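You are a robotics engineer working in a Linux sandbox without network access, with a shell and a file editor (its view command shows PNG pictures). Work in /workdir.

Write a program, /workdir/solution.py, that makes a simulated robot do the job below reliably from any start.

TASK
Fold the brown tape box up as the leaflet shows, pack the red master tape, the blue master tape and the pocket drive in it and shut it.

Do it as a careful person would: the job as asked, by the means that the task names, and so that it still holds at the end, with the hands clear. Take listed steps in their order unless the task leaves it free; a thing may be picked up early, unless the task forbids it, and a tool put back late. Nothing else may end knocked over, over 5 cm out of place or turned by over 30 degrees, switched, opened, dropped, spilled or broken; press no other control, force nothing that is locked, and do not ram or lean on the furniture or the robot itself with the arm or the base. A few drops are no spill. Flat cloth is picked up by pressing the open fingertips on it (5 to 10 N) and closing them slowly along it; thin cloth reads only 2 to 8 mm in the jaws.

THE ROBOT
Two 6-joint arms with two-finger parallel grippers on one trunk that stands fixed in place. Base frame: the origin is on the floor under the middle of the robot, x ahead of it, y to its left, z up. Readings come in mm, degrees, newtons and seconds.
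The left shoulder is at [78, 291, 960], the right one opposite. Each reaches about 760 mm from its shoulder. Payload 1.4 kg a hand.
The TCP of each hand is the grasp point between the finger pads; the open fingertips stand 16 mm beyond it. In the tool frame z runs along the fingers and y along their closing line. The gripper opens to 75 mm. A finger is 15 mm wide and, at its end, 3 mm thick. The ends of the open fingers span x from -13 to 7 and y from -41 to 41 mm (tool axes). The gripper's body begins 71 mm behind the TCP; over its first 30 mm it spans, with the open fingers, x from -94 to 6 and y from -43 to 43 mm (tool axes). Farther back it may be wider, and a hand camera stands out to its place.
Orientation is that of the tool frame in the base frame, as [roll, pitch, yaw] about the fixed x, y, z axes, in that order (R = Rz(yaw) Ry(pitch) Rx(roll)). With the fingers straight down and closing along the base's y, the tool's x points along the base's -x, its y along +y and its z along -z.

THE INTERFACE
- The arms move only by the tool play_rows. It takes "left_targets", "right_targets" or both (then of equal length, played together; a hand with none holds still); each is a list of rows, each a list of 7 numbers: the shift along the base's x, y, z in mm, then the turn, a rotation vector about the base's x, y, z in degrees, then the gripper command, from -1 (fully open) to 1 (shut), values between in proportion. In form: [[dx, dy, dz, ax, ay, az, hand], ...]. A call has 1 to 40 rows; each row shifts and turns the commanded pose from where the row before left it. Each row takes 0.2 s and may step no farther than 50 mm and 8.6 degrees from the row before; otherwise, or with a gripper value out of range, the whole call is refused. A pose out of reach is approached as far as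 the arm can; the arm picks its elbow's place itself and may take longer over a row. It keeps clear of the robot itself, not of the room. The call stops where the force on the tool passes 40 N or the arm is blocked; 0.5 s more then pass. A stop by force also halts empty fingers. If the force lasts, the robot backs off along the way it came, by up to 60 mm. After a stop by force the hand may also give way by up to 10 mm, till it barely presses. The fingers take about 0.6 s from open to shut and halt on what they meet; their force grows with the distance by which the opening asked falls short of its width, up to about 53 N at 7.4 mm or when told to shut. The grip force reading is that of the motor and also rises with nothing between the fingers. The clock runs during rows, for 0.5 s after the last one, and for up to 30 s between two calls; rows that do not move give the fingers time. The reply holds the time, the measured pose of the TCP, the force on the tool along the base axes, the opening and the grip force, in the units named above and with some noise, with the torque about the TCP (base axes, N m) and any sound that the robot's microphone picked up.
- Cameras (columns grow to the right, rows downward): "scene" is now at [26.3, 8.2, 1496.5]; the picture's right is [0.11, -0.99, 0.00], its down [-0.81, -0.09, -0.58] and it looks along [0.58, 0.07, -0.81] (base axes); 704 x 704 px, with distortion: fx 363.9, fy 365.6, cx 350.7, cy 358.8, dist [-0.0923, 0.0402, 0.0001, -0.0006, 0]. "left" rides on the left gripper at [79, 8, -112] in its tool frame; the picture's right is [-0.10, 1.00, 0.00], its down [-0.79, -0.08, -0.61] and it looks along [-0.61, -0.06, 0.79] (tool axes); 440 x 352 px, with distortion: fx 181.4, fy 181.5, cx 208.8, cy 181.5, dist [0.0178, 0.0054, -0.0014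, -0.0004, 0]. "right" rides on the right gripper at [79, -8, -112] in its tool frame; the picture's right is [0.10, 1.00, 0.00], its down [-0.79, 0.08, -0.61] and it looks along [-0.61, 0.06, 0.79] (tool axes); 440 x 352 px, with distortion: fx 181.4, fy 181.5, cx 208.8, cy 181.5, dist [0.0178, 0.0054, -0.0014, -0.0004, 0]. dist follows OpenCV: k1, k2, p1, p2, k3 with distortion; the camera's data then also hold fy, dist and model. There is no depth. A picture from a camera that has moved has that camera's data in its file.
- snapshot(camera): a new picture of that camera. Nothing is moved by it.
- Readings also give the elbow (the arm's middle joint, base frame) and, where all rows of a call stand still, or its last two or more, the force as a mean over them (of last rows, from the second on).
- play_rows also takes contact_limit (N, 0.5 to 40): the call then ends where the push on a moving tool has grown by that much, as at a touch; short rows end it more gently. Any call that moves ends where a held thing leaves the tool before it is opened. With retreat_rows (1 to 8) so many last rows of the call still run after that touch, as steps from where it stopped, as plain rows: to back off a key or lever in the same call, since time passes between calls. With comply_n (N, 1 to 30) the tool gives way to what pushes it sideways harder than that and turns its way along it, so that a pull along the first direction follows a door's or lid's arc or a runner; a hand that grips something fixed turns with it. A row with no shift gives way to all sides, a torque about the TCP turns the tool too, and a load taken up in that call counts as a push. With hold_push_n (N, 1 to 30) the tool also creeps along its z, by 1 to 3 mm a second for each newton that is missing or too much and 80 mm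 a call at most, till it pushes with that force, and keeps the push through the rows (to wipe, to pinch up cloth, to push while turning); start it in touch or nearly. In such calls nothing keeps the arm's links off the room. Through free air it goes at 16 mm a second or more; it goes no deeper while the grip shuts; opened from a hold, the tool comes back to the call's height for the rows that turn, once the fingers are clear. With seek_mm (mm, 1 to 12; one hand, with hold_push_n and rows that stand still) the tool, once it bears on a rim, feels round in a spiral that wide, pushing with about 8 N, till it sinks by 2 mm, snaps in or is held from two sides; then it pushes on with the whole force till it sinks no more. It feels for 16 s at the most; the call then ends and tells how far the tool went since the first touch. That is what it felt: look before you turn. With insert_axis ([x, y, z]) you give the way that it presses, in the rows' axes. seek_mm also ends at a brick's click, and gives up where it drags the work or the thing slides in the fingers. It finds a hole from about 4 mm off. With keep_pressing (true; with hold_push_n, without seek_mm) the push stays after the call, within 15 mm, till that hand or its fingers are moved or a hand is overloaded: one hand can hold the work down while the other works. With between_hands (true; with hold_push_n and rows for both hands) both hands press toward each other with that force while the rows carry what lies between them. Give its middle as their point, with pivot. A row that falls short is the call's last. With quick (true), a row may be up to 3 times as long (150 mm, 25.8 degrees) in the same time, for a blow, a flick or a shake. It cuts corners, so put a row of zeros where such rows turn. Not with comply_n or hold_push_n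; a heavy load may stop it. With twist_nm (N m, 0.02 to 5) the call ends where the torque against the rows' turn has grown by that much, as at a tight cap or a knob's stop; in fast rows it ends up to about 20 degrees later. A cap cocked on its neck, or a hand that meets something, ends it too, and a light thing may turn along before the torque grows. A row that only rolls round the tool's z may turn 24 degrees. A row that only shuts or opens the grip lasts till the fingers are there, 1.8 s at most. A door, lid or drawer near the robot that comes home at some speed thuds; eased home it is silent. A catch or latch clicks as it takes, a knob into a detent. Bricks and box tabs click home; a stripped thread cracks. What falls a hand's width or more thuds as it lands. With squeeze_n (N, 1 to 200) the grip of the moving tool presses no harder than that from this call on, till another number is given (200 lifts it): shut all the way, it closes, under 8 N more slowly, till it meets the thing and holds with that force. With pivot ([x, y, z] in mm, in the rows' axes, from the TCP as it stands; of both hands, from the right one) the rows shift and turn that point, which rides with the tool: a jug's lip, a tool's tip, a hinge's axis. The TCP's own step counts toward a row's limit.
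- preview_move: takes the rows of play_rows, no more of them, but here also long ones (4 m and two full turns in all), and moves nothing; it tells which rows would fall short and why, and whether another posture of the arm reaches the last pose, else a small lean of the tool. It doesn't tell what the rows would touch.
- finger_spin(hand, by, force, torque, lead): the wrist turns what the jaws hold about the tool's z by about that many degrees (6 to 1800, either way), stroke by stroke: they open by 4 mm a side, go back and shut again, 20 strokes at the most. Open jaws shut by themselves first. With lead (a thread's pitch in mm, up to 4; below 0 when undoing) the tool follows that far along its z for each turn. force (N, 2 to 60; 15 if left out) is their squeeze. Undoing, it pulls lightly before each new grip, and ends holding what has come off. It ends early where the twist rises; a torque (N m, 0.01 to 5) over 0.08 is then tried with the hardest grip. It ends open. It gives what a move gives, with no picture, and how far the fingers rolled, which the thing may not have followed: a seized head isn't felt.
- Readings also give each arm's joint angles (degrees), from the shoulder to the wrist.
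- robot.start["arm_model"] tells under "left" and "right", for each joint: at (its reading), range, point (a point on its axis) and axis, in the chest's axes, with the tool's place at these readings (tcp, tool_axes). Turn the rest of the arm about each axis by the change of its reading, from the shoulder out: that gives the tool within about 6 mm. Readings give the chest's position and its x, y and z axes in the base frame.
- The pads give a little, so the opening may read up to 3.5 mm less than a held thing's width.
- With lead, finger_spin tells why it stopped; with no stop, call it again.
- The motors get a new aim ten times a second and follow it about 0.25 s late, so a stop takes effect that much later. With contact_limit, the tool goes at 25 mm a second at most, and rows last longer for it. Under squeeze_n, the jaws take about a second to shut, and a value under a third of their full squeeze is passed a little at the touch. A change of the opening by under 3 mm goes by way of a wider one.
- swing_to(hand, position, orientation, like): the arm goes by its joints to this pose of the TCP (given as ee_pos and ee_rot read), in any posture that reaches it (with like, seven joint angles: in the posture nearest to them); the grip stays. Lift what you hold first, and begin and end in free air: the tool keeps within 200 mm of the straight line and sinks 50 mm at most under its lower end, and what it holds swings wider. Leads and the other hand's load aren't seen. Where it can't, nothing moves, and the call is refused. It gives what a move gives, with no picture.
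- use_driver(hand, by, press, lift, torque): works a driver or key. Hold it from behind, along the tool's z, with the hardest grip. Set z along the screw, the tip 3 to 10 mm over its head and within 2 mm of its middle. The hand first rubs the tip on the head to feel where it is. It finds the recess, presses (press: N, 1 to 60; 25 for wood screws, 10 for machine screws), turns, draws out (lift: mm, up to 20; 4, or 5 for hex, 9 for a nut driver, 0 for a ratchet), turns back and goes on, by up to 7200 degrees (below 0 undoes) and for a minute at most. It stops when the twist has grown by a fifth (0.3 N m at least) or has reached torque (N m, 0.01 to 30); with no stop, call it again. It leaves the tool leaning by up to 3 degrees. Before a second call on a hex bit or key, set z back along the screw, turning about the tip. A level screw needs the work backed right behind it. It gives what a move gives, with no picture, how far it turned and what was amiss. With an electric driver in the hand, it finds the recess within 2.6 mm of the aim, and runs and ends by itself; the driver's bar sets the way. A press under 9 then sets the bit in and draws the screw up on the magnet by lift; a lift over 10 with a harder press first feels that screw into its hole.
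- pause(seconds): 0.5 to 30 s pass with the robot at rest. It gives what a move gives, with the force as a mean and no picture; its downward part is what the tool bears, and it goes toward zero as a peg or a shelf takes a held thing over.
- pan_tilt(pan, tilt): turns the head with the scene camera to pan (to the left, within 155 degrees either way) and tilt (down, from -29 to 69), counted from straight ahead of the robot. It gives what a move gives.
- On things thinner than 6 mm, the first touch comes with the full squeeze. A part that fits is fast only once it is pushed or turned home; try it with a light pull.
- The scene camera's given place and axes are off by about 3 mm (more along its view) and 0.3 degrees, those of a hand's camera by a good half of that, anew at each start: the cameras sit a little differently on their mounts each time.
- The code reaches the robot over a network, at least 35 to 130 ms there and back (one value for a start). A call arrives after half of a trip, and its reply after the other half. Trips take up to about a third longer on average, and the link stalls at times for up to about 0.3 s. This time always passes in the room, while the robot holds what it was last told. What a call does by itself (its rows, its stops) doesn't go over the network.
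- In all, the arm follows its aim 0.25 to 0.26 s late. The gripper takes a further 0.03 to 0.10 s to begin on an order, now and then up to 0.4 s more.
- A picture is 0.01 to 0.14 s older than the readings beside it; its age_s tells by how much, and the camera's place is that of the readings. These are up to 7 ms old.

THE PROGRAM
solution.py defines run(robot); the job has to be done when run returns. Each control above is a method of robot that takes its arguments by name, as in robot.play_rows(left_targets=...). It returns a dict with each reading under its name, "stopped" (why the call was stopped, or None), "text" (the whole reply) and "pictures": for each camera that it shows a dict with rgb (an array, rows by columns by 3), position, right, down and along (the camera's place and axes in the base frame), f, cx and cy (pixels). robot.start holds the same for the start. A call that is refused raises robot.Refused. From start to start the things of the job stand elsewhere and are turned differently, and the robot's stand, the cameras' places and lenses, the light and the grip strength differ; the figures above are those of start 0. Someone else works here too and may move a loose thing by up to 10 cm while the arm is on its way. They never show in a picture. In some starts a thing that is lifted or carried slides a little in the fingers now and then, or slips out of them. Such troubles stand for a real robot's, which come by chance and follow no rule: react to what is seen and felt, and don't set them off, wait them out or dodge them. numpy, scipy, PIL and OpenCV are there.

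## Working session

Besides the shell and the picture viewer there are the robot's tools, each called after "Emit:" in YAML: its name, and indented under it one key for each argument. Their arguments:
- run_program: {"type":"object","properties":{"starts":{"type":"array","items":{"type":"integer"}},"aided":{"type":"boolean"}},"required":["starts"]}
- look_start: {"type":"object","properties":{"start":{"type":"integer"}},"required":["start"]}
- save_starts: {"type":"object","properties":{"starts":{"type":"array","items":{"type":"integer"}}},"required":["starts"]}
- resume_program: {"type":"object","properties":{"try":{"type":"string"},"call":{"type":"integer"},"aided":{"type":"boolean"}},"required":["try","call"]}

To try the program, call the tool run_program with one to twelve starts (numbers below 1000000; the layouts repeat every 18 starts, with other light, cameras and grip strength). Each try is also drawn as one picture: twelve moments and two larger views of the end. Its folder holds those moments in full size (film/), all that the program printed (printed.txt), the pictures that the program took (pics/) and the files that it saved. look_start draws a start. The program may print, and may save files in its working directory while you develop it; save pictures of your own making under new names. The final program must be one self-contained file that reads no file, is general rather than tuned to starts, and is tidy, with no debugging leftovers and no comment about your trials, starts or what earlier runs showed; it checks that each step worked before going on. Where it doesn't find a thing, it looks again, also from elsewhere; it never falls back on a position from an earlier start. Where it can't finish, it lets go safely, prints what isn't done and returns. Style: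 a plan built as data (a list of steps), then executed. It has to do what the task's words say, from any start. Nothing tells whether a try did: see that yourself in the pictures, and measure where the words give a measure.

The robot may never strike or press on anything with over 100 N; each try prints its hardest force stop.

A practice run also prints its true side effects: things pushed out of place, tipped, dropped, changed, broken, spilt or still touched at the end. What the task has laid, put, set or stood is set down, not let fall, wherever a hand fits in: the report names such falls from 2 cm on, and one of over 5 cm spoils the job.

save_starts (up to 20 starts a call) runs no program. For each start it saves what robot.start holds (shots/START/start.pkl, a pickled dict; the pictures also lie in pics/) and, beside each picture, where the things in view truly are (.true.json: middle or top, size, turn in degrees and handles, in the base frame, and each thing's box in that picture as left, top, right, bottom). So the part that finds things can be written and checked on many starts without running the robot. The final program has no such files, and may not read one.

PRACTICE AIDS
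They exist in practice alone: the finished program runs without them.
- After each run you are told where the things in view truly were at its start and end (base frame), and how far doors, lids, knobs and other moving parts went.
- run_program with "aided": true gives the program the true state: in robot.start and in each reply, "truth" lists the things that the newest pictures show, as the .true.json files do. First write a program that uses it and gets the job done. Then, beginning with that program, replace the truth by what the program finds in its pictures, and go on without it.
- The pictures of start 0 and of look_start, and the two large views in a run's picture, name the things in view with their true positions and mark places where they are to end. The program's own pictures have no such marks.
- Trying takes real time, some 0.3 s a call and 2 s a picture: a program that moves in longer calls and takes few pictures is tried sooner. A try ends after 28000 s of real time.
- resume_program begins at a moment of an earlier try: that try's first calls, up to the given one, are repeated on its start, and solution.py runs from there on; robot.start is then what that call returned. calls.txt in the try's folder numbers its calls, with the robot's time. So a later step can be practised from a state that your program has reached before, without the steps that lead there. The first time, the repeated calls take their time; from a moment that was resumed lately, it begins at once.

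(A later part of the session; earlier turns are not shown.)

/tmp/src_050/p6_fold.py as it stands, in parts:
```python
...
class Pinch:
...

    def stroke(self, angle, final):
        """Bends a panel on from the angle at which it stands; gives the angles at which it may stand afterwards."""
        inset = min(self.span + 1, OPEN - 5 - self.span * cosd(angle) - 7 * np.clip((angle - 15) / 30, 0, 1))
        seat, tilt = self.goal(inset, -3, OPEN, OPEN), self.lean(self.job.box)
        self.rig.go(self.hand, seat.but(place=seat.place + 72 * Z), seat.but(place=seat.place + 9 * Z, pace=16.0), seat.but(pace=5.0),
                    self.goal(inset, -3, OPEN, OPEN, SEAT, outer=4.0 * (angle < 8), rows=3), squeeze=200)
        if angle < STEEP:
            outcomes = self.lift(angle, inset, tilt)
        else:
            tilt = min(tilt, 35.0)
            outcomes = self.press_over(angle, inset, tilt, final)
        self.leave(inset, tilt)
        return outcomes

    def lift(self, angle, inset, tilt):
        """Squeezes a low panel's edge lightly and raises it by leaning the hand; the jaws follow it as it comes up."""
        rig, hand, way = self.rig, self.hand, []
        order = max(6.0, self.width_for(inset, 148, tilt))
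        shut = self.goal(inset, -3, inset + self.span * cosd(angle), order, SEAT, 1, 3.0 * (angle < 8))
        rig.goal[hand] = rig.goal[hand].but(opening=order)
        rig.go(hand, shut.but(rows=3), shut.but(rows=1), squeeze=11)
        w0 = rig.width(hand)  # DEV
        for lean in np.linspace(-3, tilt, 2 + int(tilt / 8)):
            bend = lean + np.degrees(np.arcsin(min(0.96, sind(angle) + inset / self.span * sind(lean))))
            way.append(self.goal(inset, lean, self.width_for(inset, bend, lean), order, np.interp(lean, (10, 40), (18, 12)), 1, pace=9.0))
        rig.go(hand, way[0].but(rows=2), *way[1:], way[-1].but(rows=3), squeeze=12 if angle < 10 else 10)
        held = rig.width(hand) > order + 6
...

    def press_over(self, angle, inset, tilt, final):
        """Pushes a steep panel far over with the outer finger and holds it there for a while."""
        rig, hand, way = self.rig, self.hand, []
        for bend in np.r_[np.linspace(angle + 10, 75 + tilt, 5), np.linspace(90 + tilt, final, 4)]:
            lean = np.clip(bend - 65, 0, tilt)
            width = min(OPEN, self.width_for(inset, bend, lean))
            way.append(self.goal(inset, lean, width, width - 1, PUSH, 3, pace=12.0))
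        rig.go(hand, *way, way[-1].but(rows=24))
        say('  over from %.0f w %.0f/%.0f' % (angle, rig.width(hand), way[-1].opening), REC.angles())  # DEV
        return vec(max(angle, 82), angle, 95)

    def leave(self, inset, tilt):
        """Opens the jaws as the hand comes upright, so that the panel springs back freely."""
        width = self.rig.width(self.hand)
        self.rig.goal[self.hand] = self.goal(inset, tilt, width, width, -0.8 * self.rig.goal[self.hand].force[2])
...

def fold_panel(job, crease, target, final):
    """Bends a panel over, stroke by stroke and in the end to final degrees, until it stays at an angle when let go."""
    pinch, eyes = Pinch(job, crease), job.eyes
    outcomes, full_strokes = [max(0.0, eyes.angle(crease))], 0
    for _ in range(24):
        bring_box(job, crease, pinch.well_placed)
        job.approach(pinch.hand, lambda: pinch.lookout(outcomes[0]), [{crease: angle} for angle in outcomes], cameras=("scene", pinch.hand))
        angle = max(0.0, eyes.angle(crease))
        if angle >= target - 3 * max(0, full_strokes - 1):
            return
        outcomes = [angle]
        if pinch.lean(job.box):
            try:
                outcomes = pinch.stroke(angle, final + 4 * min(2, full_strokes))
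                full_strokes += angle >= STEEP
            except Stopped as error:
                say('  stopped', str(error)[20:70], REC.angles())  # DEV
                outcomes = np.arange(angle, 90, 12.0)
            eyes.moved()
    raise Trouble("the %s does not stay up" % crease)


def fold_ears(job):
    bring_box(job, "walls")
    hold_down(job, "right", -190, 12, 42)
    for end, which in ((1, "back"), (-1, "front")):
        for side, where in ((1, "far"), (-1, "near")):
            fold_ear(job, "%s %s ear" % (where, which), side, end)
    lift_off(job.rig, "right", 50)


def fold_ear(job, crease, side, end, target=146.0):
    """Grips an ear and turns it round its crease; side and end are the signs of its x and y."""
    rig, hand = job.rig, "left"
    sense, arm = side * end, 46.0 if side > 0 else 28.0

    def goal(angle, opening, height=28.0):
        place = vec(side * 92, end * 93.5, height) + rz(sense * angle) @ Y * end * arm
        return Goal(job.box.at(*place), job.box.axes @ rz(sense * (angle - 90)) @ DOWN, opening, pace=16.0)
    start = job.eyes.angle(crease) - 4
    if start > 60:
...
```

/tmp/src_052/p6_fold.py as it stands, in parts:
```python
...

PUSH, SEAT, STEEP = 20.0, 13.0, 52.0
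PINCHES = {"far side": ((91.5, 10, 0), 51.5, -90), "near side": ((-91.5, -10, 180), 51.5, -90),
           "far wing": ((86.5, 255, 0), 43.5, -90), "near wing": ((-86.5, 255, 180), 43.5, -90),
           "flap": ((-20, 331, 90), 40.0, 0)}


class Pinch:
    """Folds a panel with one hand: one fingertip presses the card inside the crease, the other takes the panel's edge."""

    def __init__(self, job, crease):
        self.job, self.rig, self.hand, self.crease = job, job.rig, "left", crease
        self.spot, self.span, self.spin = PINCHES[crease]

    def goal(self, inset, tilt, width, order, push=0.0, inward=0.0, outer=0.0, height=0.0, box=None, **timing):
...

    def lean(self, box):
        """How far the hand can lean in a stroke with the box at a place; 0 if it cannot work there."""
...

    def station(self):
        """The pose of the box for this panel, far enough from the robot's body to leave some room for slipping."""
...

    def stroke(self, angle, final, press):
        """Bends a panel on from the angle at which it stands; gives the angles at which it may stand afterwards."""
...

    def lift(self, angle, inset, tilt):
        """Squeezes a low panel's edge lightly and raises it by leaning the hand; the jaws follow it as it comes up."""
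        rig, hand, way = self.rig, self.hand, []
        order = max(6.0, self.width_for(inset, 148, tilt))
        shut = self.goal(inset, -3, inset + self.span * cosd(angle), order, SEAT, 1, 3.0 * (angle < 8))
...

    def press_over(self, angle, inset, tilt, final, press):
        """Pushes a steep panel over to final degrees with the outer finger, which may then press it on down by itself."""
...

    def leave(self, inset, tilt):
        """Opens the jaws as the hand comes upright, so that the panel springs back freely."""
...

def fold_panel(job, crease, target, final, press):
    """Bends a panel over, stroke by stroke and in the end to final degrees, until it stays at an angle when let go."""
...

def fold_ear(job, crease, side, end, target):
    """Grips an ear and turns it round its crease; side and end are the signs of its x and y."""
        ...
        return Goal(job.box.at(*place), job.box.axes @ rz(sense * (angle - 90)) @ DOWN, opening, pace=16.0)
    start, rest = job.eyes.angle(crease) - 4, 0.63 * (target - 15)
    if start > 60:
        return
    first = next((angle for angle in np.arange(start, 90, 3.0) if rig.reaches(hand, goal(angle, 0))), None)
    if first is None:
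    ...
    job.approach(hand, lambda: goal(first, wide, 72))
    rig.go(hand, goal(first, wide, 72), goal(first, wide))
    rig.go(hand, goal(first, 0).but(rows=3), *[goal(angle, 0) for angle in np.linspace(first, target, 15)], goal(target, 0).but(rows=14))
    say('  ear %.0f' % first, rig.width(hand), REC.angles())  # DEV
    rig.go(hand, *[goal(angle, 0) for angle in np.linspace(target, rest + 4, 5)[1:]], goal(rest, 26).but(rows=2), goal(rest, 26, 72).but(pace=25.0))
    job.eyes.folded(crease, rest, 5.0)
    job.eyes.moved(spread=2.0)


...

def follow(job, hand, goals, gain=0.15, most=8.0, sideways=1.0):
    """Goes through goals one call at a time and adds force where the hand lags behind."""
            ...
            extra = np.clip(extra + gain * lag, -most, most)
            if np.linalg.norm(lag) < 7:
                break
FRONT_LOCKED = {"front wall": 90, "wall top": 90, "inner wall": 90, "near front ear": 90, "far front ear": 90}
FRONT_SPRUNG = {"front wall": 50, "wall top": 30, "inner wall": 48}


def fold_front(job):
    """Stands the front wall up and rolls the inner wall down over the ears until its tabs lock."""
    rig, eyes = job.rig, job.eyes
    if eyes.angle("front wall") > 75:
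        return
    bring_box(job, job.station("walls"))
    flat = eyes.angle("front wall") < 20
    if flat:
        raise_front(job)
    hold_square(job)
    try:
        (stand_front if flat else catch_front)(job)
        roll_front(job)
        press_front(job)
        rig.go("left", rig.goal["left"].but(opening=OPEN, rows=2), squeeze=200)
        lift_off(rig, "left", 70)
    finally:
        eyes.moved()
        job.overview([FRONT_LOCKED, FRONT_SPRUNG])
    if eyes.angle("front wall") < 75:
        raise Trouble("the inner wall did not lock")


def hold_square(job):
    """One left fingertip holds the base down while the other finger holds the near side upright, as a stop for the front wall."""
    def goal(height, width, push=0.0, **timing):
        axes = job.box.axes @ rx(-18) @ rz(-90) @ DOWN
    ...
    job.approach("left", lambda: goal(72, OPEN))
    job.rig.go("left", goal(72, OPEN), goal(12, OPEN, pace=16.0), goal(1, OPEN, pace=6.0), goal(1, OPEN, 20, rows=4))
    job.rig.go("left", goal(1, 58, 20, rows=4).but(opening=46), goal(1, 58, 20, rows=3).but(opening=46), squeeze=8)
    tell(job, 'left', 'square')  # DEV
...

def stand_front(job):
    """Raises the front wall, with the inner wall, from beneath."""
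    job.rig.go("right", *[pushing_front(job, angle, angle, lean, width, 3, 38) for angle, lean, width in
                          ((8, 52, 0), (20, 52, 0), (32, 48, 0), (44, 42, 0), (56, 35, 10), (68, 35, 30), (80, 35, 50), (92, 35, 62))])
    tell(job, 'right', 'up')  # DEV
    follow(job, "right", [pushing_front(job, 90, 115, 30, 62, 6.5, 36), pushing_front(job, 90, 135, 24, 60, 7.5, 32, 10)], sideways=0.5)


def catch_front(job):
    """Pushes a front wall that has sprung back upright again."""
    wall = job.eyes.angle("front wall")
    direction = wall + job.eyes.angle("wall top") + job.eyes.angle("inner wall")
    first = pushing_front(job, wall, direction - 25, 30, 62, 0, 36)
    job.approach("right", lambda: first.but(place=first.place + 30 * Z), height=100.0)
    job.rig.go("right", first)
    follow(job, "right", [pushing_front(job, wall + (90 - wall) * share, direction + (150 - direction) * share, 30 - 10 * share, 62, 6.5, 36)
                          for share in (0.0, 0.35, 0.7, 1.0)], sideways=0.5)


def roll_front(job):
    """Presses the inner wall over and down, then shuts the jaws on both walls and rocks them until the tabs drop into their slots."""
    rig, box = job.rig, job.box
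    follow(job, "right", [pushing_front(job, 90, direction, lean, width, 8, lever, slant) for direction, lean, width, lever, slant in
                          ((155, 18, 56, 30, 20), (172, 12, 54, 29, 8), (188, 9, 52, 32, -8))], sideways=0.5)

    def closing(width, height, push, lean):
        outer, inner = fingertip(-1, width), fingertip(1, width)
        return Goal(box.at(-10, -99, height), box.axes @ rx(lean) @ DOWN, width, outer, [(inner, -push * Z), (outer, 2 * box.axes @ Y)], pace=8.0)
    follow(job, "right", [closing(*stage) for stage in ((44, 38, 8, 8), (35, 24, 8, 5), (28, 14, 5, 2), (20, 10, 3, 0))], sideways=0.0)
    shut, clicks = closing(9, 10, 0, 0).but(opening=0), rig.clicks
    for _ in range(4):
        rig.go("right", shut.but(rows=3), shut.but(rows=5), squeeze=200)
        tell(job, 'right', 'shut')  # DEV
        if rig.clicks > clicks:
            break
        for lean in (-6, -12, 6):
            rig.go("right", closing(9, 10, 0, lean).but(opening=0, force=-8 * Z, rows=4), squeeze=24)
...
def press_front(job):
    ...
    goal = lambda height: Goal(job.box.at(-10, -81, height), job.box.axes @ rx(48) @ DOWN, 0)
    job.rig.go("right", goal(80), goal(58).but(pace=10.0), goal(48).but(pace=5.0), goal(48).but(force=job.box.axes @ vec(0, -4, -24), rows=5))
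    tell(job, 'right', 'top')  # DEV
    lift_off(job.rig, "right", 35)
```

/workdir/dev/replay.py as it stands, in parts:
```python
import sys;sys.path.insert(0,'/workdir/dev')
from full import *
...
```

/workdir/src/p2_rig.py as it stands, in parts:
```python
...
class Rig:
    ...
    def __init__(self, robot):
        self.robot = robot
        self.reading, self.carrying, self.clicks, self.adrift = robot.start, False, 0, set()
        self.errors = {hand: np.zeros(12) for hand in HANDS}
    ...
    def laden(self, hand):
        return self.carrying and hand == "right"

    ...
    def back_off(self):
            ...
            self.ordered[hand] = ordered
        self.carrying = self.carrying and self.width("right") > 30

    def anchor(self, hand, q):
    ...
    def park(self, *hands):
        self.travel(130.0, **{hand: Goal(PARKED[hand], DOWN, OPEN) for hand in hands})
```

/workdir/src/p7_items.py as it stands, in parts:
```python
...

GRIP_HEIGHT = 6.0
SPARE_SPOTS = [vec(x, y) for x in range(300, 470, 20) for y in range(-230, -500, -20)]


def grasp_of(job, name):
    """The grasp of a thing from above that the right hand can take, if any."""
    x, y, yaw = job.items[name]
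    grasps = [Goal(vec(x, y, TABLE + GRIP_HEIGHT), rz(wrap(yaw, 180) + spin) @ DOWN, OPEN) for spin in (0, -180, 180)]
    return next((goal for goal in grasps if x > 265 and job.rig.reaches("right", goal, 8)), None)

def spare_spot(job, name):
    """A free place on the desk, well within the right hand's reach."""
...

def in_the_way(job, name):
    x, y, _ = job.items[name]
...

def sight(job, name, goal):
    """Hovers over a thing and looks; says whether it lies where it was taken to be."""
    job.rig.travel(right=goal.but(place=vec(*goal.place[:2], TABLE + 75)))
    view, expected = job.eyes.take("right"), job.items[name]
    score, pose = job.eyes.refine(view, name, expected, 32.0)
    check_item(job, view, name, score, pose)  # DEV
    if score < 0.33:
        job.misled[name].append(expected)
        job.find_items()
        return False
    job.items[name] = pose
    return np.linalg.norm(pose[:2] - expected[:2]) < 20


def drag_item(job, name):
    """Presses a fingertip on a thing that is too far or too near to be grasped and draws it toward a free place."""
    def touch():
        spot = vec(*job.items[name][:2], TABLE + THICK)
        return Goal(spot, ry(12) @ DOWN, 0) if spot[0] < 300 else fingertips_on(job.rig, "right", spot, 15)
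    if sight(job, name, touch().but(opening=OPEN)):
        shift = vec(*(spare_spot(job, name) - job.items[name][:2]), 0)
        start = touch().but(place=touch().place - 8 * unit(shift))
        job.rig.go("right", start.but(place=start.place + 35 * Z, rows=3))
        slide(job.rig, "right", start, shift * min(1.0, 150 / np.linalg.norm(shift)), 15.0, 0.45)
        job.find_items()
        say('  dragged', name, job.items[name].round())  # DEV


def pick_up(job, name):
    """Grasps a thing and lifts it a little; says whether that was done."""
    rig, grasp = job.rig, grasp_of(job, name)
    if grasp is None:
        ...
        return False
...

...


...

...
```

```bash
cd /workdir; cat > /tmp/e2.py <<'E'
import sys;sys.path.insert(0,'/workdir/dev')
from ed import *
between(F,'''PUSH, SEAT, STEEP''','''class Pinch''','''PUSH, SEAT, STEEP = 20.0, 13.0, 52.0
# For each panel: a place on its crease, its width, the hand's spin, and the hand's greatest leans in lifting it and in pressing it over.
PINCHES = {"far side": ((91.5, 10, 0), 51.5, -90, (53, 48)), "near side": ((-91.5, -10, 180), 51.5, -90, (53, 48)),
           "far wing": ((86.5, 255, 0), 43.5, -90, (53, 35)), "near wing": ((-86.5, 255, 180), 43.5, -90, (43, 35)),
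           "flap": ((-20, 331, 90), 40.0, 0, (53, 35))}


def rest_angle(bend):
    """The angle to which a crease springs back."""
    return 0.63 * (bend - 14)


''')
sub(F,'''    def __init__(self, job, crease):
        self.job, self.rig, self.hand, self.crease = job, job.rig, "left", crease
        self.spot, self.span, self.spin = PINCHES[crease]
''','''    def __init__(self, job, crease):
        self.job, self.rig, self.hand, self.crease, self.bias = job, job.rig, "left", crease, 0.0
        self.spot, self.span, self.spin, self.leans = PINCHES[crease]
''')
between(F,'''    def lean(self, box):''','''    def station(self)''','''    def lean(self, box, steep=False):
        """How far the hand can lean in a stroke on a low or a steep panel with the box at a place; 0 if it cannot work there."""
        can = lambda inset, tilt, width, push: self.rig.exerts(self.hand, self.goal(inset, tilt, width, width, push, box=box))
        if not all(can(inset, -3, OPEN, push) for inset in (19, 50) for push in (0, PUSH)):
            return 0.0
        return next((tilt for tilt in np.arange(self.leans[steep], 26, -2.0)
                     if (steep or can(21, tilt, 50, 12)) and can(50, tilt if steep else min(tilt, 35), 30, PUSH + 2)), 0.0)

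''')
between(F,'''    def stroke(self''','''    def lift(self''','''    def stroke(self, angle, final):
        """Bends a panel on from the angle at which it stands; gives the angles at which it may stand afterwards."""
        inset = min(22 + angle / 2, self.span + 2, OPEN - 6 - self.span * cosd(angle) - 6 * np.clip((angle - 15) / 30, 0, 1))
        steep = bool(angle >= STEEP)
        tilt = self.lean(self.job.box, steep)
        self.seat(inset, 4.0 * (angle < 8))
        outcomes = (self.press_over if steep else self.lift)(angle, inset, tilt, final)
        self.leave(inset, tilt)
        return outcomes

    def seat(self, inset, outer):
        """Stands the inner fingertip on the card; where it lands amiss, it is raised and aimed anew."""
        rig, hand, crease = self.rig, self.hand, self.job.box.child(*self.spot)
        at = lambda height, push=0.0, **more: self.goal(inset + self.bias, -3, OPEN, OPEN, push, height=height, **more)
        rig.aim(hand, at(72), at(28, pace=16.0), at(14, pace=7.0), squeeze=200)
        for tries_left in (2, 1, 0):
            rig.go(hand, at(0, pace=5.0), at(0, SEAT, outer=outer, rows=3))
            miss = crease.local(rig.where(hand, at(0).point))[0] + inset
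            self.seated = (round(miss), round(self.bias), 2 - tries_left)  # DEV
            if abs(miss) < 3.5 or not tries_left:
                return
            rig.go(hand, at(0, rows=2), at(16, pace=8.0))
            self.bias = np.clip(self.bias + 0.8 * miss, -9, 9)
            rig.go(hand, at(14, rows=2))

''')
sub(F,'def lift(self, angle, inset, tilt):','def lift(self, angle, inset, tilt, final):')
sub(F,'self.width_for(inset, 148, tilt)','self.width_for(inset, min(final, 148), tilt)')
between(F,'''    def press_over(self''','''    def leave(self''','''    def press_over(self, angle, inset, tilt, final):
        """Pushes a steep panel over to final degrees with the outer finger."""
        rig, hand, way = self.rig, self.hand, []
        for bend in np.r_[np.linspace(angle + 10, 75 + tilt, 5), np.linspace(min(final, 90 + tilt), final, 4)]:
            lean = np.clip(bend - 65, 0, tilt)
            width = min(OPEN, self.width_for(inset, bend, lean))
            way.append(self.goal(inset, lean, width, width - 1, PUSH - 1, 4.5, pace=7.0))
        rig.go(hand, *way, squeeze=16)
        rig.go(hand, way[-1].but(rows=20))
        say('  over from %.0f tilt %.0f w %.0f/%.0f' % (angle, tilt, rig.width(hand), way[-1].opening), self.seated, rig.force(hand).round(), REC.angles())  # DEV
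        rest = max(angle, rest_angle(final - 5))
        return np.linspace(rest, angle, 1 + int(np.ceil((rest - angle) / 10)))

''')
between(F,'''def fold_panel(''','''def fold_ear(job''','''def fold_panel(job, crease, target, final):
    """Bends a panel over, stroke by stroke and in the end to final degrees, until it stays at an angle when let go."""
    pinch, eyes = Pinch(job, crease), job.eyes
    station, full_strokes = pinch.station(), 0
    for _ in range(24):
        bring_box(job, station, lambda: pinch.well_placed(station))
        if crease not in job.guesses[0]:
            job.guesses = [{crease: max(0.0, eyes.angle(crease))}]
        lookout = job.guesses[0][crease]
        job.approach(pinch.hand, lambda: pinch.lookout(lookout), cameras=("scene", pinch.hand))
        angle = max(0.0, eyes.angle(crease))
        if angle >= target - 3 * max(0, full_strokes - 1):
            return
        if pinch.lean(job.box):
            try:
                outcomes = pinch.stroke(angle, final + 3 * min(2, full_strokes))
                full_strokes += angle >= STEEP
            except Stopped as error:
                say('  stopped', str(error)[20:70], REC.angles())  # DEV
                outcomes = np.arange(angle, 92, 10.0)
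            job.expect(*[{crease: outcome} for outcome in outcomes])
    raise Trouble("the %s does not stay up" % crease)


# For each ear: the signs of its x and y, how far it is turned, and the least angle at which it has to stay.
EARS = {"far back ear": (1, 1, 173, 85), "near back ear": (-1, 1, 165, 85), "far front ear": (1, -1, 152, 76), "near front ear": (-1, -1, 152, 76)}


def fold_ears(job):
    """Turns the ears in, one hand holding the blank down, and once more those that spring back too far."""
    for more in (0, 6, 6):
        names = [name for name, (*_, least) in EARS.items() if job.eyes.angle(name) < least - more]
        say('  ears', {SHORT[name]: round(job.eyes.angle(name)) for name in EARS}, REC.angles())  # DEV
        if not names:
            return
        bring_box(job, job.station("walls"))
        hold_down(job, "right", -190, 17, 42)
        for name in names:
            side, end, target, _ = EARS[name]
            fold_ear(job, name, side, end, target + more)
        lift_off(job.rig, "right", 50)
        job.overview()
    raise Trouble("the ears do not stay in")


''')
sub(F,'''    for more in (0, 6, 6):
        names = [name for name, (*_, least) in EARS.items() if job.eyes.angle(name) < least - more]
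''','''    for more, leeway in ((0, 0), (6, 0), (6, 8), (0, 8)):
        names = [name for name, (*_, least) in EARS.items() if job.eyes.angle(name) < least - leeway]
''')
sub(F,'''    start, rest = job.eyes.angle(crease) - 4, 0.63 * (target - 15)
    if start > 60:
        return
    first = next((angle for angle in np.arange(start, 90, 3.0)''','''    start, rest = job.eyes.angle(crease) - 4, min(91, rest_angle(target))
    first = next((angle for angle in np.arange(start, 95, 3.0)''')
sub(F,'''    rig.go(hand, goal(first, wide, 72), goal(first, wide))
''','''    job.expect(*[{crease: angle} for angle in np.arange(rest, start, -12.0)])
    rig.go(hand, goal(first, wide, 72), goal(first, wide))
''')
sub(F,'''    job.eyes.folded(crease, rest, 5.0)
    job.eyes.moved(spread=2.0)
''','''    job.guesses = job.guesses[:2]
''')
# ---- front
between(F,'''def fold_front(job)''','''def hold_square''','''def fold_front(job):
    """Stands the front wall up and rolls the inner wall down over the ears until its tabs lock."""
    rig, eyes = job.rig, job.eyes
    if eyes.angle("front wall") < 75:
        bring_box(job, job.station("walls"))
        flat, clicks = eyes.angle("front wall") < 20, rig.clicks
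        if flat:
            raise_front(job)
        hold_square(job)
        if not flat:
            catch_front(job)
        job.expect(FRONT_LOCKED, *FRONT_SPRUNG)
        if flat:
            stand_front(job)
        roll_front(job)
        rig.go("left", rig.goal["left"].but(opening=OPEN, rows=2), squeeze=200)
        lift_off(rig, "left", 70)
        job.overview()
        if eyes.angle("front wall") < 75:
            raise Trouble("the inner wall did not lock")
        if rig.clicks >= clicks + 2:
            return
    press_front(job)


''')
sub(F,'''FRONT_SPRUNG = {"front wall": 50, "wall top": 30, "inner wall": 48}''','''FRONT_SPRUNG = [{"front wall": 51, "wall top": top, "inner wall": inner} for top, inner in ((45, 50), (34, 72), (40, 10), (5, 5))]''')
sub(F,'''goal(1, OPEN, 20, rows=4))
    job.rig.go("left", goal(1, 58, 20, rows=4).but(opening=46), goal(1, 58, 20, rows=3).but(opening=46), squeeze=8)''','''goal(1, OPEN, 22, rows=4))
    job.rig.go("left", goal(1, 58, 22, rows=4).but(opening=46), goal(1, 58, 22, rows=3).but(opening=46), squeeze=8)''')
between(F,'''def stand_front''','''    def closing''','''def stand_front(job):
    """Raises the front wall, with the inner wall, from beneath, and bends the wall's top over.

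    The fingertip pushes close to the top, or else the inner wall's crease gives way first and its tabs end too high.
    """
    job.rig.go("right", *[pushing_front(job, angle, angle, lean, width, 3, lever) for angle, lean, width, lever in
                          ((8, 52, 0, 32), (20, 52, 0, 30), (32, 48, 0, 28), (44, 42, 0, 26), (56, 35, 10, 24), (68, 35, 30, 22), (80, 35, 50, 20))],
               pushing_front(job, 90, 90, 35, 62, 4.5, 18, 50))
    tell(job, 'right', 'up')  # DEV
    follow(job, "right", [pushing_front(job, 90, 90, 35, 62, 4.5, 18, 50)], 0.25, sideways=0.0, near=4.0)
    follow(job, "right", [pushing_front(job, 90, direction, lean, width, 10, 20, slant) for direction, lean, width, slant in
                          ((112, 30, 62, 10), (134, 24, 60, 15))], sideways=0.5)


def catch_front(job):
    """Pushes a front wall that has sprung back upright again by its outer face."""
    def pushing(wall, gap, force):
        goal = pushing_front(job, wall, wall, 50, 0, force, -14)
        return goal.but(place=goal.place - gap * job.box.axes[:, 1])
    wall = job.eyes.angle("front wall")
    job.approach("right", lambda: pushing(wall, 35, 0).but(place=pushing(wall, 35, 0).place + 35 * Z), height=100.0)
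    job.rig.go("right", pushing(wall, 25, 0), pushing(wall, 0, 0))
    follow(job, "right", [pushing(angle, 0, 6) for angle in np.linspace(wall, 90, 4)[1:]], sideways=0.5)


def roll_front(job):
    """Presses the inner wall over and down, then shuts the jaws on both walls and rocks them until the tabs drop into their slots."""
    rig, box = job.rig, job.box
    follow(job, "right", [pushing_front(job, 90, direction, lean, width, force, lever, slant) for direction, lean, width, force, lever, slant in
                          ((155, 18, 56, 10, 22, 15), (172, 12, 54, 9, 27, 0), (188, 9, 52, 8, 33, -15))], sideways=0.5)

''')
sub(F,'''def follow(job, hand, goals, gain=0.15, most=8.0, sideways=1.0):''','''def follow(job, hand, goals, gain=0.15, most=8.0, sideways=1.0, near=7.0):''')
sub(F,'if np.linalg.norm(lag) < 7:','if np.linalg.norm(lag) < near:')
sub(F,'''        if rig.clicks > clicks:
            break
''','''        if rig.clicks > clicks or rig.width("right") > 25:
            break
''')
sub(F,'''    job.rig.go("right", goal(80), goal(58)''','''    job.approach("right", lambda: goal(80))
    job.rig.go("right", goal(80), goal(58)''')
sub(F,'''    lift_off(job.rig, "right", 35)''','''    lift_off(job.rig, "right", 35)
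    job.expect(FRONT_LOCKED, *FRONT_SPRUNG)
    job.overview()
    if job.eyes.angle("front wall") < 75:
        raise Trouble("the inner wall did not lock")''')
sub(P,'83, 136, 20','82, 153');sub(P,'81, 136, 20','78, 153');sub(P,'85, 158, 0','84, 158',2);sub(P,'98, 138, 15','60, 126');sub(P,'ATTEMPTS = 3','ATTEMPTS = 4')
E
python3 /tmp/e2.py
```

```text
(no output)
```

```bash
cd /workdir; cat > /tmp/e3.py <<'E'
import sys;sys.path.insert(0,'/workdir/dev')
from ed import *
sub(F,'''    job.guesses = job.guesses[:2]
''','''    job.guesses = [{}]
    job.eyes.folded(crease, rest, 5.0)
''')
sub(F,'''        flat, clicks = eyes.angle("front wall") < 20, rig.clicks
        if flat:
            raise_front(job)
        hold_square(job)
        if not flat:
            catch_front(job)
        job.expect(FRONT_LOCKED, *FRONT_SPRUNG)
        if flat:
            stand_front(job)
        roll_front(job)
''','''        wall, bent, clicks = eyes.angle("front wall"), eyes.angle("wall top") + eyes.angle("inner wall"), rig.clicks
        if wall < 15:
            raise_front(job)
        hold_square(job)
        if bent > 65:
            catch_front(job, wall)
        else:
            stand_front(job, wall, max(0.0, bent) * (wall >= 15))
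        lock_front(job)
''')
between(F,'''def stand_front''','''    def closing''','''def stand_front(job, wall, bent):
    """Raises the front wall by the inner wall, which is bent from it by an angle, and presses that over the ears.

    The fingertip pushes close to the wall's top, or else the inner crease gives way first and the tabs end too high.
    """
    stages = [pushing_front(job, angle, angle + bent, lean, width, 3, lever) for angle, lean, width, lever in
              ((8, 52, 0, 32), (20, 52, 0, 30), (32, 48, 0, 28), (44, 42, 0, 26), (56, 35, 10, 24), (68, 35, 30, 22), (80, 35, 50, 20))
              if angle > wall - 14]
    if wall >= 15:
        outside = stages[0].eased().but(place=stages[0].place - 55 * job.box.axes[:, 1], pace=20.0)
        job.approach("right", lambda: outside.but(place=outside.place + 40 * Z), height=100.0)
        job.rig.go("right", outside)
    job.expect(FRONT_LOCKED, *FRONT_SPRUNG)
    upright = pushing_front(job, 90, 90 + bent, 35, 62, 4.5, 18, 50)
    job.rig.go("right", *stages)
    follow(job, "right", [upright], 0.25, sideways=0.0, near=4.0)
    follow(job, "right", [pushing_front(job, 90, direction, *stage) for direction, *stage in
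                          ((112, 30, 62, 10, 20, 10), (134, 24, 60, 10, 20, 15), (155, 18, 56, 10, 22, 15), (172, 12, 54, 9, 27, 0),
                           (188, 9, 52, 8, 33, -15)) if direction > 90 + bent], sideways=0.5)


def catch_front(job, wall):
    """Pushes a front wall that has sprung back upright again with the outer finger, the other one over the inner wall."""
    def pushing(angle, force, lift=0.0):
        outer, normal = fingertip(-1, 58), vec(0, sind(angle), cosd(angle))
        place = vec(-10, -97 - 39 * cosd(angle) - lift, 1.5 + 39 * sind(angle) + lift) - 2 * normal
        return Goal(job.box.at(*place), job.box.axes @ rx(np.interp(angle, (50, 90), (48, 22))) @ DOWN, 58, outer,
                    [(outer, force * job.box.axes @ normal)], pace=12.0)
    job.approach("right", lambda: pushing(wall, 0, 40), height=100.0)
    job.expect(FRONT_LOCKED, *FRONT_SPRUNG)
    job.rig.go("right", pushing(wall, 0, 40), pushing(wall - 8, 0))
    follow(job, "right", [pushing(angle, 6) for angle in np.linspace(wall, 90, 4)[1:]], sideways=0.5)


def lock_front(job):
    """Presses the inner wall down, then shuts the jaws on both walls and rocks them until the tabs drop into their slots."""
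    rig, box = job.rig, job.box

''')
# ---- items
between(I,'''GRIP_HEIGHT''','''def grasp_of''','''GRIP_HEIGHT = 6.0
SPARE_SPOTS = [vec(x, y) for x in range(300, 470, 20) for y in range(-230, -500, -20)]
DRAGS = [length * vec(cosd(way), sind(way)) for length in (35, 60, 90, 125) for way in range(0, 360, 15)]
PAD_SIDE = -200.0       # behind the mat and to the right of this y the desk bears a raised pad


''')
between(I,'''def spare_spot''','''def in_the_way''','''def crowding(job, name, spot):
    """By how much a thing at a spot would come too near the blank, the other things, the desk's edge and the pad."""
    pad = np.hypot(max(job.desk_edge + MAT_DEPTH - 8 - spot[0], 0), max(spot[1] - PAD_SIDE, 0))
    lacks = [55 - gap_to_box(job, spot), 2 * (job.desk_edge + 65 - spot[0]), 2 * (58 - pad)]
    lacks += [112 - np.linalg.norm(spot - pose[:2]) for other, pose in job.items.items() if other != name and other not in job.packed]
    return np.maximum(lacks, 0).sum()


def spare_spot(job, name):
    """A free place on the desk, well within the right hand's reach."""
    return min(SPARE_SPOTS, key=lambda spot: crowding(job, name, spot) + max(0, 80 - gap_to_box(job, spot))
               + 0.08 * np.linalg.norm(spot - job.items[name][:2]))


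def gap_to_box(job, spot):
    """How far a spot lies outside the flat blank."""
    x, y, _ = job.box.local(vec(*spot[:2], TABLE))
    return min(np.hypot(max(abs(x) - half, 0), max(front - y, y - 371, 0)) for half, front in ((143, -154), (93, -208)))


''')
between(I,'''def sight(''','''def pick_up''','''def sight(job, name, goal):
    """Hovers over a thing and looks; says whether it lies where it was taken to be."""
    job.rig.travel(right=goal.but(place=vec(*goal.place[:2], TABLE + 75)))
    view, expected = job.eyes.take("right"), job.items[name]
    score, job.items[name] = job.eyes.refine(view, name, expected, 32.0)
    check_item(job, view, name, score, job.items[name])  # DEV
    if score < 0.33:
        job.items[name] = expected
        job.find_items()
        job.rig.travel(right=goal.but(place=vec(*goal.place[:2], TABLE + 75)))
        return np.linalg.norm(job.items[name][:2] - expected[:2]) < 8
    return np.linalg.norm(job.items[name][:2] - expected[:2]) < 20


def drag_item(job, name):
    """Presses a fingertip on a thing that is too far or too near to be grasped and draws it some way into reach."""
    def touch():
        spot = vec(*job.items[name][:2], TABLE + THICK)
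        return Goal(spot, ry(12) @ DOWN, 0) if spot[0] < 300 else fingertips_on(job.rig, "right", spot, 15)

    def cost(shift):
        way = job.items[name][:2] + np.outer(np.linspace(0.2, 1, 5), shift)
        short = max(0, np.linalg.norm(way[-1] - shoulder("right")[:2]) - 505, 295 - way[-1, 0])
        crowded = [crowding(job, name, spot) for spot in way]
        return 2 * short + max(crowded) + np.mean(crowded) + 0.1 * np.linalg.norm(shift)
    if sight(job, name, touch().but(opening=OPEN)):
        shift = vec(*min(DRAGS, key=cost), 0)
        start = touch().but(place=touch().place - 8 * unit(shift))
        job.rig.go("right", start.but(place=start.place + 35 * Z, rows=3))
        say('  drag', name, job.items[name].round(), shift.round())  # DEV
        slide(job.rig, "right", start, shift, 15.0, 0.45)
        job.items[name] = job.items[name] + shift
        job.find_items()
        say('  dragged', name, job.items[name].round())  # DEV


''')
sub(I,'''        rig.go("right", grasp.but(rows=3), grasp.but(place=grasp.place + 40 * Z))
        job.find_items()''','''        job.misled[name] += [job.items[name]] * (rig.width("right") < 10)
        rig.go("right", grasp.but(rows=3), grasp.but(place=grasp.place + 40 * Z))
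        job.find_items()''')
between(I,'''def set_down''','''def clear_desk''','''def set_down(job, name, goal):
    """Lowers the thing that is held until it rests, and lets go."""
    rig, loose = job.rig, goal.but(opening=ITEMS[name][1] + 7)
    if rig.width("right") < 30:
        raise Trouble("the %s slipped out of the hand" % name)
    rig.go("right", goal.but(place=goal.place + 10 * Z, pace=14.0), goal.but(pace=6.0), goal.but(force=-1.0 * Z, rows=2))
    tell(job, 'right', 'put')  # DEV
    if rig.where("right")[2] > goal.place[2] + 11:
        raise Trouble("the %s came down on something" % name)
    rig.carrying = False
    rig.go("right", loose.but(rows=3), loose.but(place=goal.place + 66 * Z, pace=14.0))


def put_aside(job, name):
    goal = Goal(vec(*spare_spot(job, name), TABLE + GRIP_HEIGHT), DOWN, 0)
    job.rig.travel(30.0 if gap_to_box(job, job.rig.where("right")) > 0 else 74.0, right=goal.but(place=goal.place + 24 * Z))
    set_down(job, name, goal)
    job.items[name] = vec(*goal.place[:2], 0)
    job.find_items()


''')
between(I,'''def clear_desk''',None,'''def clear_desk(job):
    """Puts the things that lie on the blank, or where it will be worked on, aside."""
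    for _ in range(14):
        if job.rig.carrying:
            put_aside(job, job.rig.carrying)
        names = [name for name in ITEMS if in_the_way(job, name)]
        if not names:
            return
        pick_up(job, min(names, key=lambda name: job.items[name][0]))
    raise Trouble("the things could not be put aside")


def pack(job, name, x, y, spin):
    """Lays a thing at its place in the box."""
    rig = job.rig
    if not rig.carrying:
        bring_box(job, job.station("packing"))
        job.find_items()
        if not any(pick_up(job, name) for _ in range(8)):
            raise Trouble("the %s could not be picked up" % name)
    put = lambda y, height: Goal(job.box.at(x, y, height), job.box.axes @ rz(spin) @ DOWN, 0)
    if job.box.local(rig.where("right"))[1] < -150:
        rig.travel(30.0, right=put(-190, 30))
    job.approach("right", lambda: put(y, 74), height=74.0)
    rig.go("right", put(y, 74))
    set_down(job, name, put(y, CARD + GRIP_HEIGHT))
    job.packed.append(name)
    job.eyes.moved(spread=2.0)
    view = job.eyes.take("right")  # DEV
    check_item(job, view, name, *job.eyes.refine(view, name, put(y, 0).place, 24.0))  # DEV
    say('  packed', name, [np.r_[(rz(-REC.truth['']['yaw']) @ (vec(*t['centre']) - REC.truth['']['centre'])), wrap(t['yaw'] - REC.truth['']['yaw'], 180)].round() for t in REC.items] if REC.truth else '')  # DEV
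''')
sub(I,'rig.carrying = True','rig.carrying = name')
sub(I,'rig.carrying = False','rig.carrying = None')
sub(R,'robot.start, False, 0, set()','robot.start, None, 0, set()')
sub(R,'''        self.carrying = self.carrying and self.width("right") > 30
''','''        if self.width("right") < 30:
            self.carrying = None
''')
sub(R,'return self.carrying and hand == "right"','return bool(self.carrying) and hand == "right"')
sub(R,'''{hand: Goal(PARKED[hand], DOWN, OPEN) for hand in hands}''','''{hand: Goal(PARKED[hand], DOWN, 0 if self.laden(hand) else OPEN) for hand in hands}''')
sub(P,'''    ("pack the pocket drive", pack, "pocket drive", 0, 49, 0),
    ("pack the red tape", pack, "red tape", 36, -28, 90),
    ("pack the blue tape", pack, "blue tape", -36, -28, 90),
''','''    ("pack the red tape", pack, "red tape", 39, -36, 90),
    ("pack the blue tape", pack, "blue tape", -39, -36, 90),
    ("pack the pocket drive", pack, "pocket drive", -5, 47, 0),
''')
open(L,'w').write('''

# ---------------------------------------------------------------- the lid

LID_SHUT = {"back wall": 90, "lid": 90, "flap": 90}
LID_SPRUNG = [{"back wall": wall, "lid": lid, "flap": 66} for wall, lid in ((88, 76), (86, 58), (68, 52), (50, 46), (50, 12), (12, 0))]
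LOW_HINGE, TOP_HINGE = (96, 1.5), (96, 52.5)


def on_lid(box, hinge, lever, angle, lean, force=0.0, **timing):
    """The shut left fingertips on the outside of the lid, which points along an angle from a hinge."""
    along, normal = vec(0, cosd(angle), sind(angle)), vec(0, -sind(angle), cosd(angle))
    return Goal(box.at(*(vec(-10, *hinge) + lever * along - 4 * normal)), box.axes @ rx(-lean) @ DOWN, 0, TIP,
                [(TIP, force * box.axes @ normal)], **{"pace": 20.0, **timing})


def shoehorn(box, lean, force=3.0, back=0.0, opening=40.0, **timing):
    """The right hand's inner finger laid over the front wall, as a ramp for the flap; back draws it out along its length."""
    pad = fingertip(1, opening) - 8 * Z
    axes = box.axes @ rx(lean) @ DOWN
    return Goal(box.at(0, -89.5, 54) - back * axes[:, 2], axes, opening, pad, [(pad, force * box.axes @ vec(0, -0.35, -0.94))], **timing)


def shut_lid(job):
    """Swings the lid over, leads the flap in behind the front wall and presses the lid home."""
    rig, eyes = job.rig, job.eyes
    if eyes.angle("lid") < 83:
        bring_box(job, job.station("packing"), lambda: eyes.angle("lid") > 30 and np.abs(eyes.pose - job.station("packing")).max() < 40)
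        if eyes.angle("back wall") + eyes.angle("lid") < 120:
            raise_lid(job)
        else:
            reach_lid(job)
        tuck_lid(job)
        job.overview()
        keep(job, eyes.take('scene'), tag='lid')  # DEV
    if eyes.angle("lid") < 83 or eyes.angle("back wall") < 82:
        raise Trouble("the lid does not stay shut")


def raise_lid(job):
    """The right hand holds the front wall while the left one gets behind the lid and pushes it up."""
    rig, eyes = job.rig, job.eyes
    clamp = lambda height, opening: Goal(job.box.at(0, -94, height), job.box.axes @ DOWN, opening, pace=16.0)
    job.approach("right", lambda: clamp(75, 30))
    rig.go("right", clamp(75, 30), clamp(32, 30), clamp(32, 0).but(rows=3), clamp(32, 0).but(force=-6 * Z, rows=3), squeeze=16)
    tell(job, 'right', 'clamp')  # DEV
    wall, slope = eyes.angle("back wall"), eyes.angle("back wall") + eyes.angle("lid")
    if slope < 25:
        lift_lid(job)
        box = job.box
        way = [on_lid(box, LOW_HINGE, *stage) for stage in ((290, 32, 30), (285, 7, 60), (205, 8, 60))]
    else:
        start = max(8, min(wall, slope) - 25)
        job.approach("left", lambda: on_lid(job.box, LOW_HINGE, 290, start, 50), height=300.0)
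        job.expect(LID_SHUT, *LID_SPRUNG)
        box = job.box
        way = [on_lid(box, LOW_HINGE, 200, start, 55)]
    rig.go("left", *way)
    tell(job, 'left', 'under')  # DEV
    rig.go("left", *[on_lid(box, LOW_HINGE, 205, angle, lean, 1) for angle, lean in ((20, 60), (35, 60), (50, 55), (65, 50), (80, 45), (92, 40))
                     if angle > slope - 40], on_lid(box, TOP_HINGE, 155, 105, 35, 1.5), on_lid(box, TOP_HINGE, 152, 118, 30, 1.5))
    tell(job, 'left', '118')  # DEV
    rig.go("right", clamp(32, 30).but(rows=3), shoehorn(box, 10, 0, -8).but(place=box.at(0, -85, 54), pace=10.0), shoehorn(box, 30, 1, pace=14.0), squeeze=200)


def lift_lid(job):
    """Lifts the flat lid by its flap, so that it stays a little off the desk."""
    flap = job.eyes.angle("flap")

    def by_flap(angle, opening, out=16.0):
        place = vec(-20, *LOW_HINGE) + rx(angle) @ vec(0, 235 + out * cosd(flap), out * sind(flap))
        return Goal(job.box.at(*place), job.box.axes @ rx(angle + flap - 90) @ DOWN, opening, pace=20.0)
    job.approach("left", lambda: by_flap(0, 44, 70))
    job.expect(LID_SHUT, *LID_SPRUNG)
    job.rig.go("left", by_flap(0, 44, 70), by_flap(0, 44), by_flap(0, 0).but(rows=3), *[by_flap(angle, 0) for angle in (10, 20, 30, 42, 55)],
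               by_flap(55, 0).but(rows=12))
    tell(job, 'left', 'flap up')  # DEV
    job.rig.go("left", *[by_flap(angle, 0) for angle in (42, 30, 20)], by_flap(20, 40).but(rows=2), by_flap(20, 40, 65))
    tell(job, 'left', 'flap off')  # DEV


def reach_lid(job):
    """Brings both hands to a lid that has sprung back and stands over the box."""
    rig, slope = job.rig, job.eyes.angle("back wall") + job.eyes.angle("lid")
    job.approach("right", lambda: shoehorn(job.box, 55, 0, 45), height=100.0)
    rig.travel(260.0, left=on_lid(job.box, TOP_HINGE, 152, slope - 22, 25))
    job.expect(LID_SHUT, *LID_SPRUNG)
    rig.go("right", shoehorn(job.box, 55, 0, 45).but(place=shoehorn(job.box, 55, 0, 45).place + 5 * Z), shoehorn(job.box, 55, 0).but(place=job.box.at(0, -87, 58)))


def tuck_lid(job):
    rig, box = job.rig, job.box
    lid = lambda angle, force, **timing: on_lid(box, TOP_HINGE, 152, angle, 25, force, **timing)
    rig.go("right", shoehorn(box, 55, pace=14.0), shoehorn(box, 55, rows=2))
    tell(job, 'right', 'horn')  # DEV
    slope = atan2d(*(box.local(rig.where("left")) - (0, *TOP_HINGE))[:0:-1])
    rig.go("left", *[lid(angle, 2.0, pace=14.0) for angle in np.linspace(min(slope, 150), 160, 5)[1:]], lid(160, 2.0, rows=2))
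    tell(job, 'left', '160')  # DEV
    keep(job, job.eyes.take('right'), tag='lid')  # DEV
    rig.move(right=[shoehorn(box, 40, 5, pace=10.0), shoehorn(box, 24, 5, pace=10.0), shoehorn(box, 24, 5, rows=2)], left=[lid(160, 4.0, rows=2)])
    tell(job, 'right', 'swept')  # DEV
    keep(job, job.eyes.take('right'), tag='lid')  # DEV
    follow(job, "left", [lid(angle, force, pace=6.0) for angle, force in ((165, 5), (170, 7), (174, 9))], 0.3, sideways=0.0, near=6.0)
    tell(job, 'right', 'tucked')  # DEV
    keep(job, job.eyes.take('right'), tag='lid')  # DEV
    rig.go("right", shoehorn(box, 34, 2, pace=8.0), shoehorn(box, 40, 0, 14, pace=6.0), shoehorn(box, 45, 0, 60))
    tell(job, 'right', 'out')  # DEV
    rig.go("left", lid(178, 9, pace=6.0), lid(180, 14, rows=4), lid(180, 14, rows=10))
    tell(job, 'left', 'press')  # DEV
    lift_off(rig, "left", 60)
    tell(job, 'left', 'off')  # DEV
    keep(job, job.eyes.take('right'), tag='lid')  # DEV
''')
E
python3 /tmp/e3.py; dev/mk.sh 'OVERRIDE=2;ATTEMPTS=2'; time python3 dev/dry.py 2>&1 | cut -c1-420
```

```text
0  106 drag put drag drag put dragbox fS:53 nS:45 fW:53 nW:43 fl:53 put put put {'raise_lid:l': [5, 0]}
1  115 drag drag drag put drag drag drag drag drag put fS:53 nS:45 fW:53 nW:43 fl:53 put put put {'lock_front:r': [3, 0], 'raise_lid:l': [5, 0]}
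2  119 put drag drag drag drag drag drag drag drag drag drag drag put fS:53 nS:41 fW:53 nW:43 fl:53 put put put {'lock_front:r': [3, 0], 'raise_lid:l': [5, 0]}
3  100 put put dragbox fS:53 nS:45 fW:53 nW:43 fl:53 put put put {'raise_lid:l': [5, 0]}
4  955 dragbox fS:53 nS:43 fW:53 nW:43 fl:53 put put put {'lock_front:r': [3, 0], 'raise_lid:l': [5, 0]}
5  109 put drag drag put drag drag put dragbox fS:53 nS:45 fW:53 nW:43 fl:53 put put put {'raise_lid:l': [5, 0]}
6  114 put drag drag drag drag drag put drag put dragbox fS:53 nS:29 fW:53 nW:31 fl:53 put put put {'lock_front:r': [3, 0], 'set_down:r': [4, 0], 'raise_lid:l': [7, 0]}
7  996 drag put dragbox fS:53 nS:43 fW:53 nW:43 fl:53 put put put {'raise_lid:l': [5, 0]}
8  104 drag put put drag put fS:53 nS:45 fW:53 nW:43 fl:53 put put put {'lock_front:r': [3, 0], 'raise_lid:l': [5, 0]}
9  994 drag put put fS:53 nS:45 fW:53 nW:43 fl:53 put put put {'lock_front:r': [4, 0], 'raise_lid:l': [5, 0]}
10  993 drag put dragbox fS:53 nS:43 fW:53 nW:43 fl:53 put put put {'raise_lid:l': [5, 0]}
11  104 put drag drag drag put fS:53 nS:45 fW:53 nW:43 fl:53 put put put {'lock_front:r': [3, 0], 'raise_lid:l': [5, 0]}
12  951 fS:53 nS:45 fW:53 nW:43 fl:53 put put put {'lock_front:r': [3, 0], 'raise_lid:l': [5, 0]}
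13  992 drag dragbox dragbox fS:53 nS:45 fW:53 nW:43 fl:53 put put put {'raise_lid:l': [5, 0]}
14  969 put fS:53 nS:45 fW:53 nW:43 fl:53 put put put {'lock_front:r': [3, 0], 'raise_lid:l': [5, 0]}
15  103 put drag drag put dragbox fS:53 nS:45 fW:53 nW:43 fl:53 put put put {'raise_lid:l': [5, 0]}
16  985 put put fS:53 nS:45 fW:53 nW:43 fl:53 put put put {'lock_front:r': [3, 0], 'raise_lid:l': [5, 0]}
17  102 drag drag put dragbox fS:53 nS:29 fW:53 nW:31 fl:53 put put put {'lock_front:r': [3, 0], 'set_down:r': [4, 0], 'raise_lid:l': [7, 0]}
real	2m31.970s
user	2m31.183s
sys	0m0.153s
```

```bash
cd /workdir; cat > /tmp/e4.py <<'E'
import sys;sys.path.insert(0,'/workdir/dev')
from ed import *
between(I,'''    def cost(shift):''','''        start = touch()''','''    def short(shift):
        spot = job.items[name][:2] + shift
        return max(0, np.linalg.norm(spot - shoulder("right")[:2]) - 485, 295 - spot[0])

    def cost(shift):
        crowded = [crowding(job, name, job.items[name][:2] + share * shift) for share in np.linspace(0.2, 1, 5)]
        return 2 * short(shift) + max(crowded) + np.mean(crowded) + 0.1 * np.linalg.norm(shift)
    if sight(job, name, touch().but(opening=OPEN)):
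        shift = vec(*min((shift for shift in DRAGS if short(shift) <= max(0, short(0) - 45)), key=cost), 0)
''')
E
python3 /tmp/e4.py; dev/mk.sh 'OVERRIDE=2;ATTEMPTS=2;STOP=2'; for s in 0 1 2 5 6 8 9 11 15 17; do python3 dev/dry.py $s >/dev/null; echo $s $(grep -E " drag " /tmp/dry/log.txt | sed 's/.*drag //' | tr -d '.' | tr -s ' '); done
```

```text
0 pocket drive [519 -97 22] [-34 9 0] blue tape [735 -81 -60] [-121 -32 0] blue tape [ 614 -113 -60] [-125 0 0]
1 blue tape [ 509 -84 -125] [-30 17 0] pocket drive [ 659 -80 -162] [-121 -32 0] pocket drive [ 538 -112 -162] [-35 0 0]
2 pocket drive [ 609 -185 33] [-108 62 0]
5 pocket drive [ 559 -134 -16] [-58 16 0] blue tape [ 622 -43 -172] [-108 -63 0] blue tape [ 514 -106 -172] [-35 0 0]
6 red tape [ 557 -254 -25] [-18 -30 0] blue tape [648 -42 125] [-88 -88 0]
8 red tape [255 -68 -76] [ 52 -30 0] pocket drive [542 -41 97] [-90 0 0]
9 red tape [ 229 -148 -53] [90 0 0]
11 pocket drive [517 -44 165] [-58 16 0]
15 blue tape [ 650 -115 -119] [-121 -32 0] blue tape [ 529 -147 -119] [-25 25 0]
17 pocket drive [ 731 -131 126] [-121 32 0] pocket drive [610 -99 126] [-125 0 0]
```

```bash
cd /workdir; cat > /tmp/e5.py <<'E'
import sys;sys.path.insert(0,'/workdir/dev')
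from ed import *
sub(I,'''        spot = job.items[name][:2] + shift
        return max(0, np.linalg.norm(spot - shoulder("right")[:2]) - 485, 295 - spot[0])
''','''        spot = job.items[name][:2] + shift
        within = grasp_of(job, job.items[name] + np.append(shift - 14 * unit(shift), 0))
        return 0 if within else max(5, np.linalg.norm(spot - shoulder("right")[:2]) - 485, 295 - spot[0])
''')
sub(I,'short(0) - 45','short(vec(0, 0)) - 45')
sub(I,'''def grasp_of(job, name):
    """The grasp of a thing from above that the right hand can take, if any."""
    x, y, yaw = job.items[name]
''','''def grasp_of(job, pose):
    """The grasp from above that the right hand can take of a thing at a pose, if any."""
    x, y, yaw = pose
''')
sub(I,'grasp_of(job, name)','grasp_of(job, job.items[name])',9)
sub(I,'2 * (58 - pad)]','55 - pad]')
E
python3 /tmp/e5.py; dev/mk.sh 'OVERRIDE=2;ATTEMPTS=2;STOP=2'; for s in 0 1 2 5 6 7 8 9 10 11 13 15 17; do python3 dev/dry.py $s >/dev/null; echo $s $(grep -E " drag |Trace" /tmp/dry/log.txt | sed 's/.*drag //' | tr -d '.' | tr -s ' '); done
```

```text
0 pocket drive [519 -97 22] [-34 -9 0] blue tape [735 -81 -60] [-121 -32 0] blue tape [ 614 -113 -60] [-87 23 0]
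1 blue tape [ 509 -84 -125] [-34 9 0] pocket drive [ 659 -80 -162] [-121 -32 0] pocket drive [ 538 -112 -162] [-58 16 0]
2 pocket drive [ 609 -185 33] [-108 -63 0]
5 pocket drive [ 559 -134 -16] [-58 16 0] blue tape [ 622 -43 -172] [-108 -63 0] blue tape [ 514 -106 -172] [-35 0 0]
6 red tape [ 557 -254 -25] [-16 -58 0] blue tape [648 -42 125] [-108 -63 0]
7 pocket drive [ 621 -168 -153] [-121 -32 0]
8 red tape [255 -68 -76] [ 52 -30 0] pocket drive [542 -41 97] [-25 25 0]
9 red tape [ 229 -148 -53] [60 0 0]
10 pocket drive [ 603 -180 155] [-90 0 0]
11 pocket drive [517 -44 165] [-58 16 0]
13 pocket drive [ 591 -269 -122] [-121 32 0]
15 blue tape [ 650 -115 -119] [-121 -32 0] blue tape [ 529 -147 -119] [-25 25 0]
17 pocket drive [ 731 -131 126] [-121 -32 0] pocket drive [ 610 -163 126] [-121 -32 0]
```

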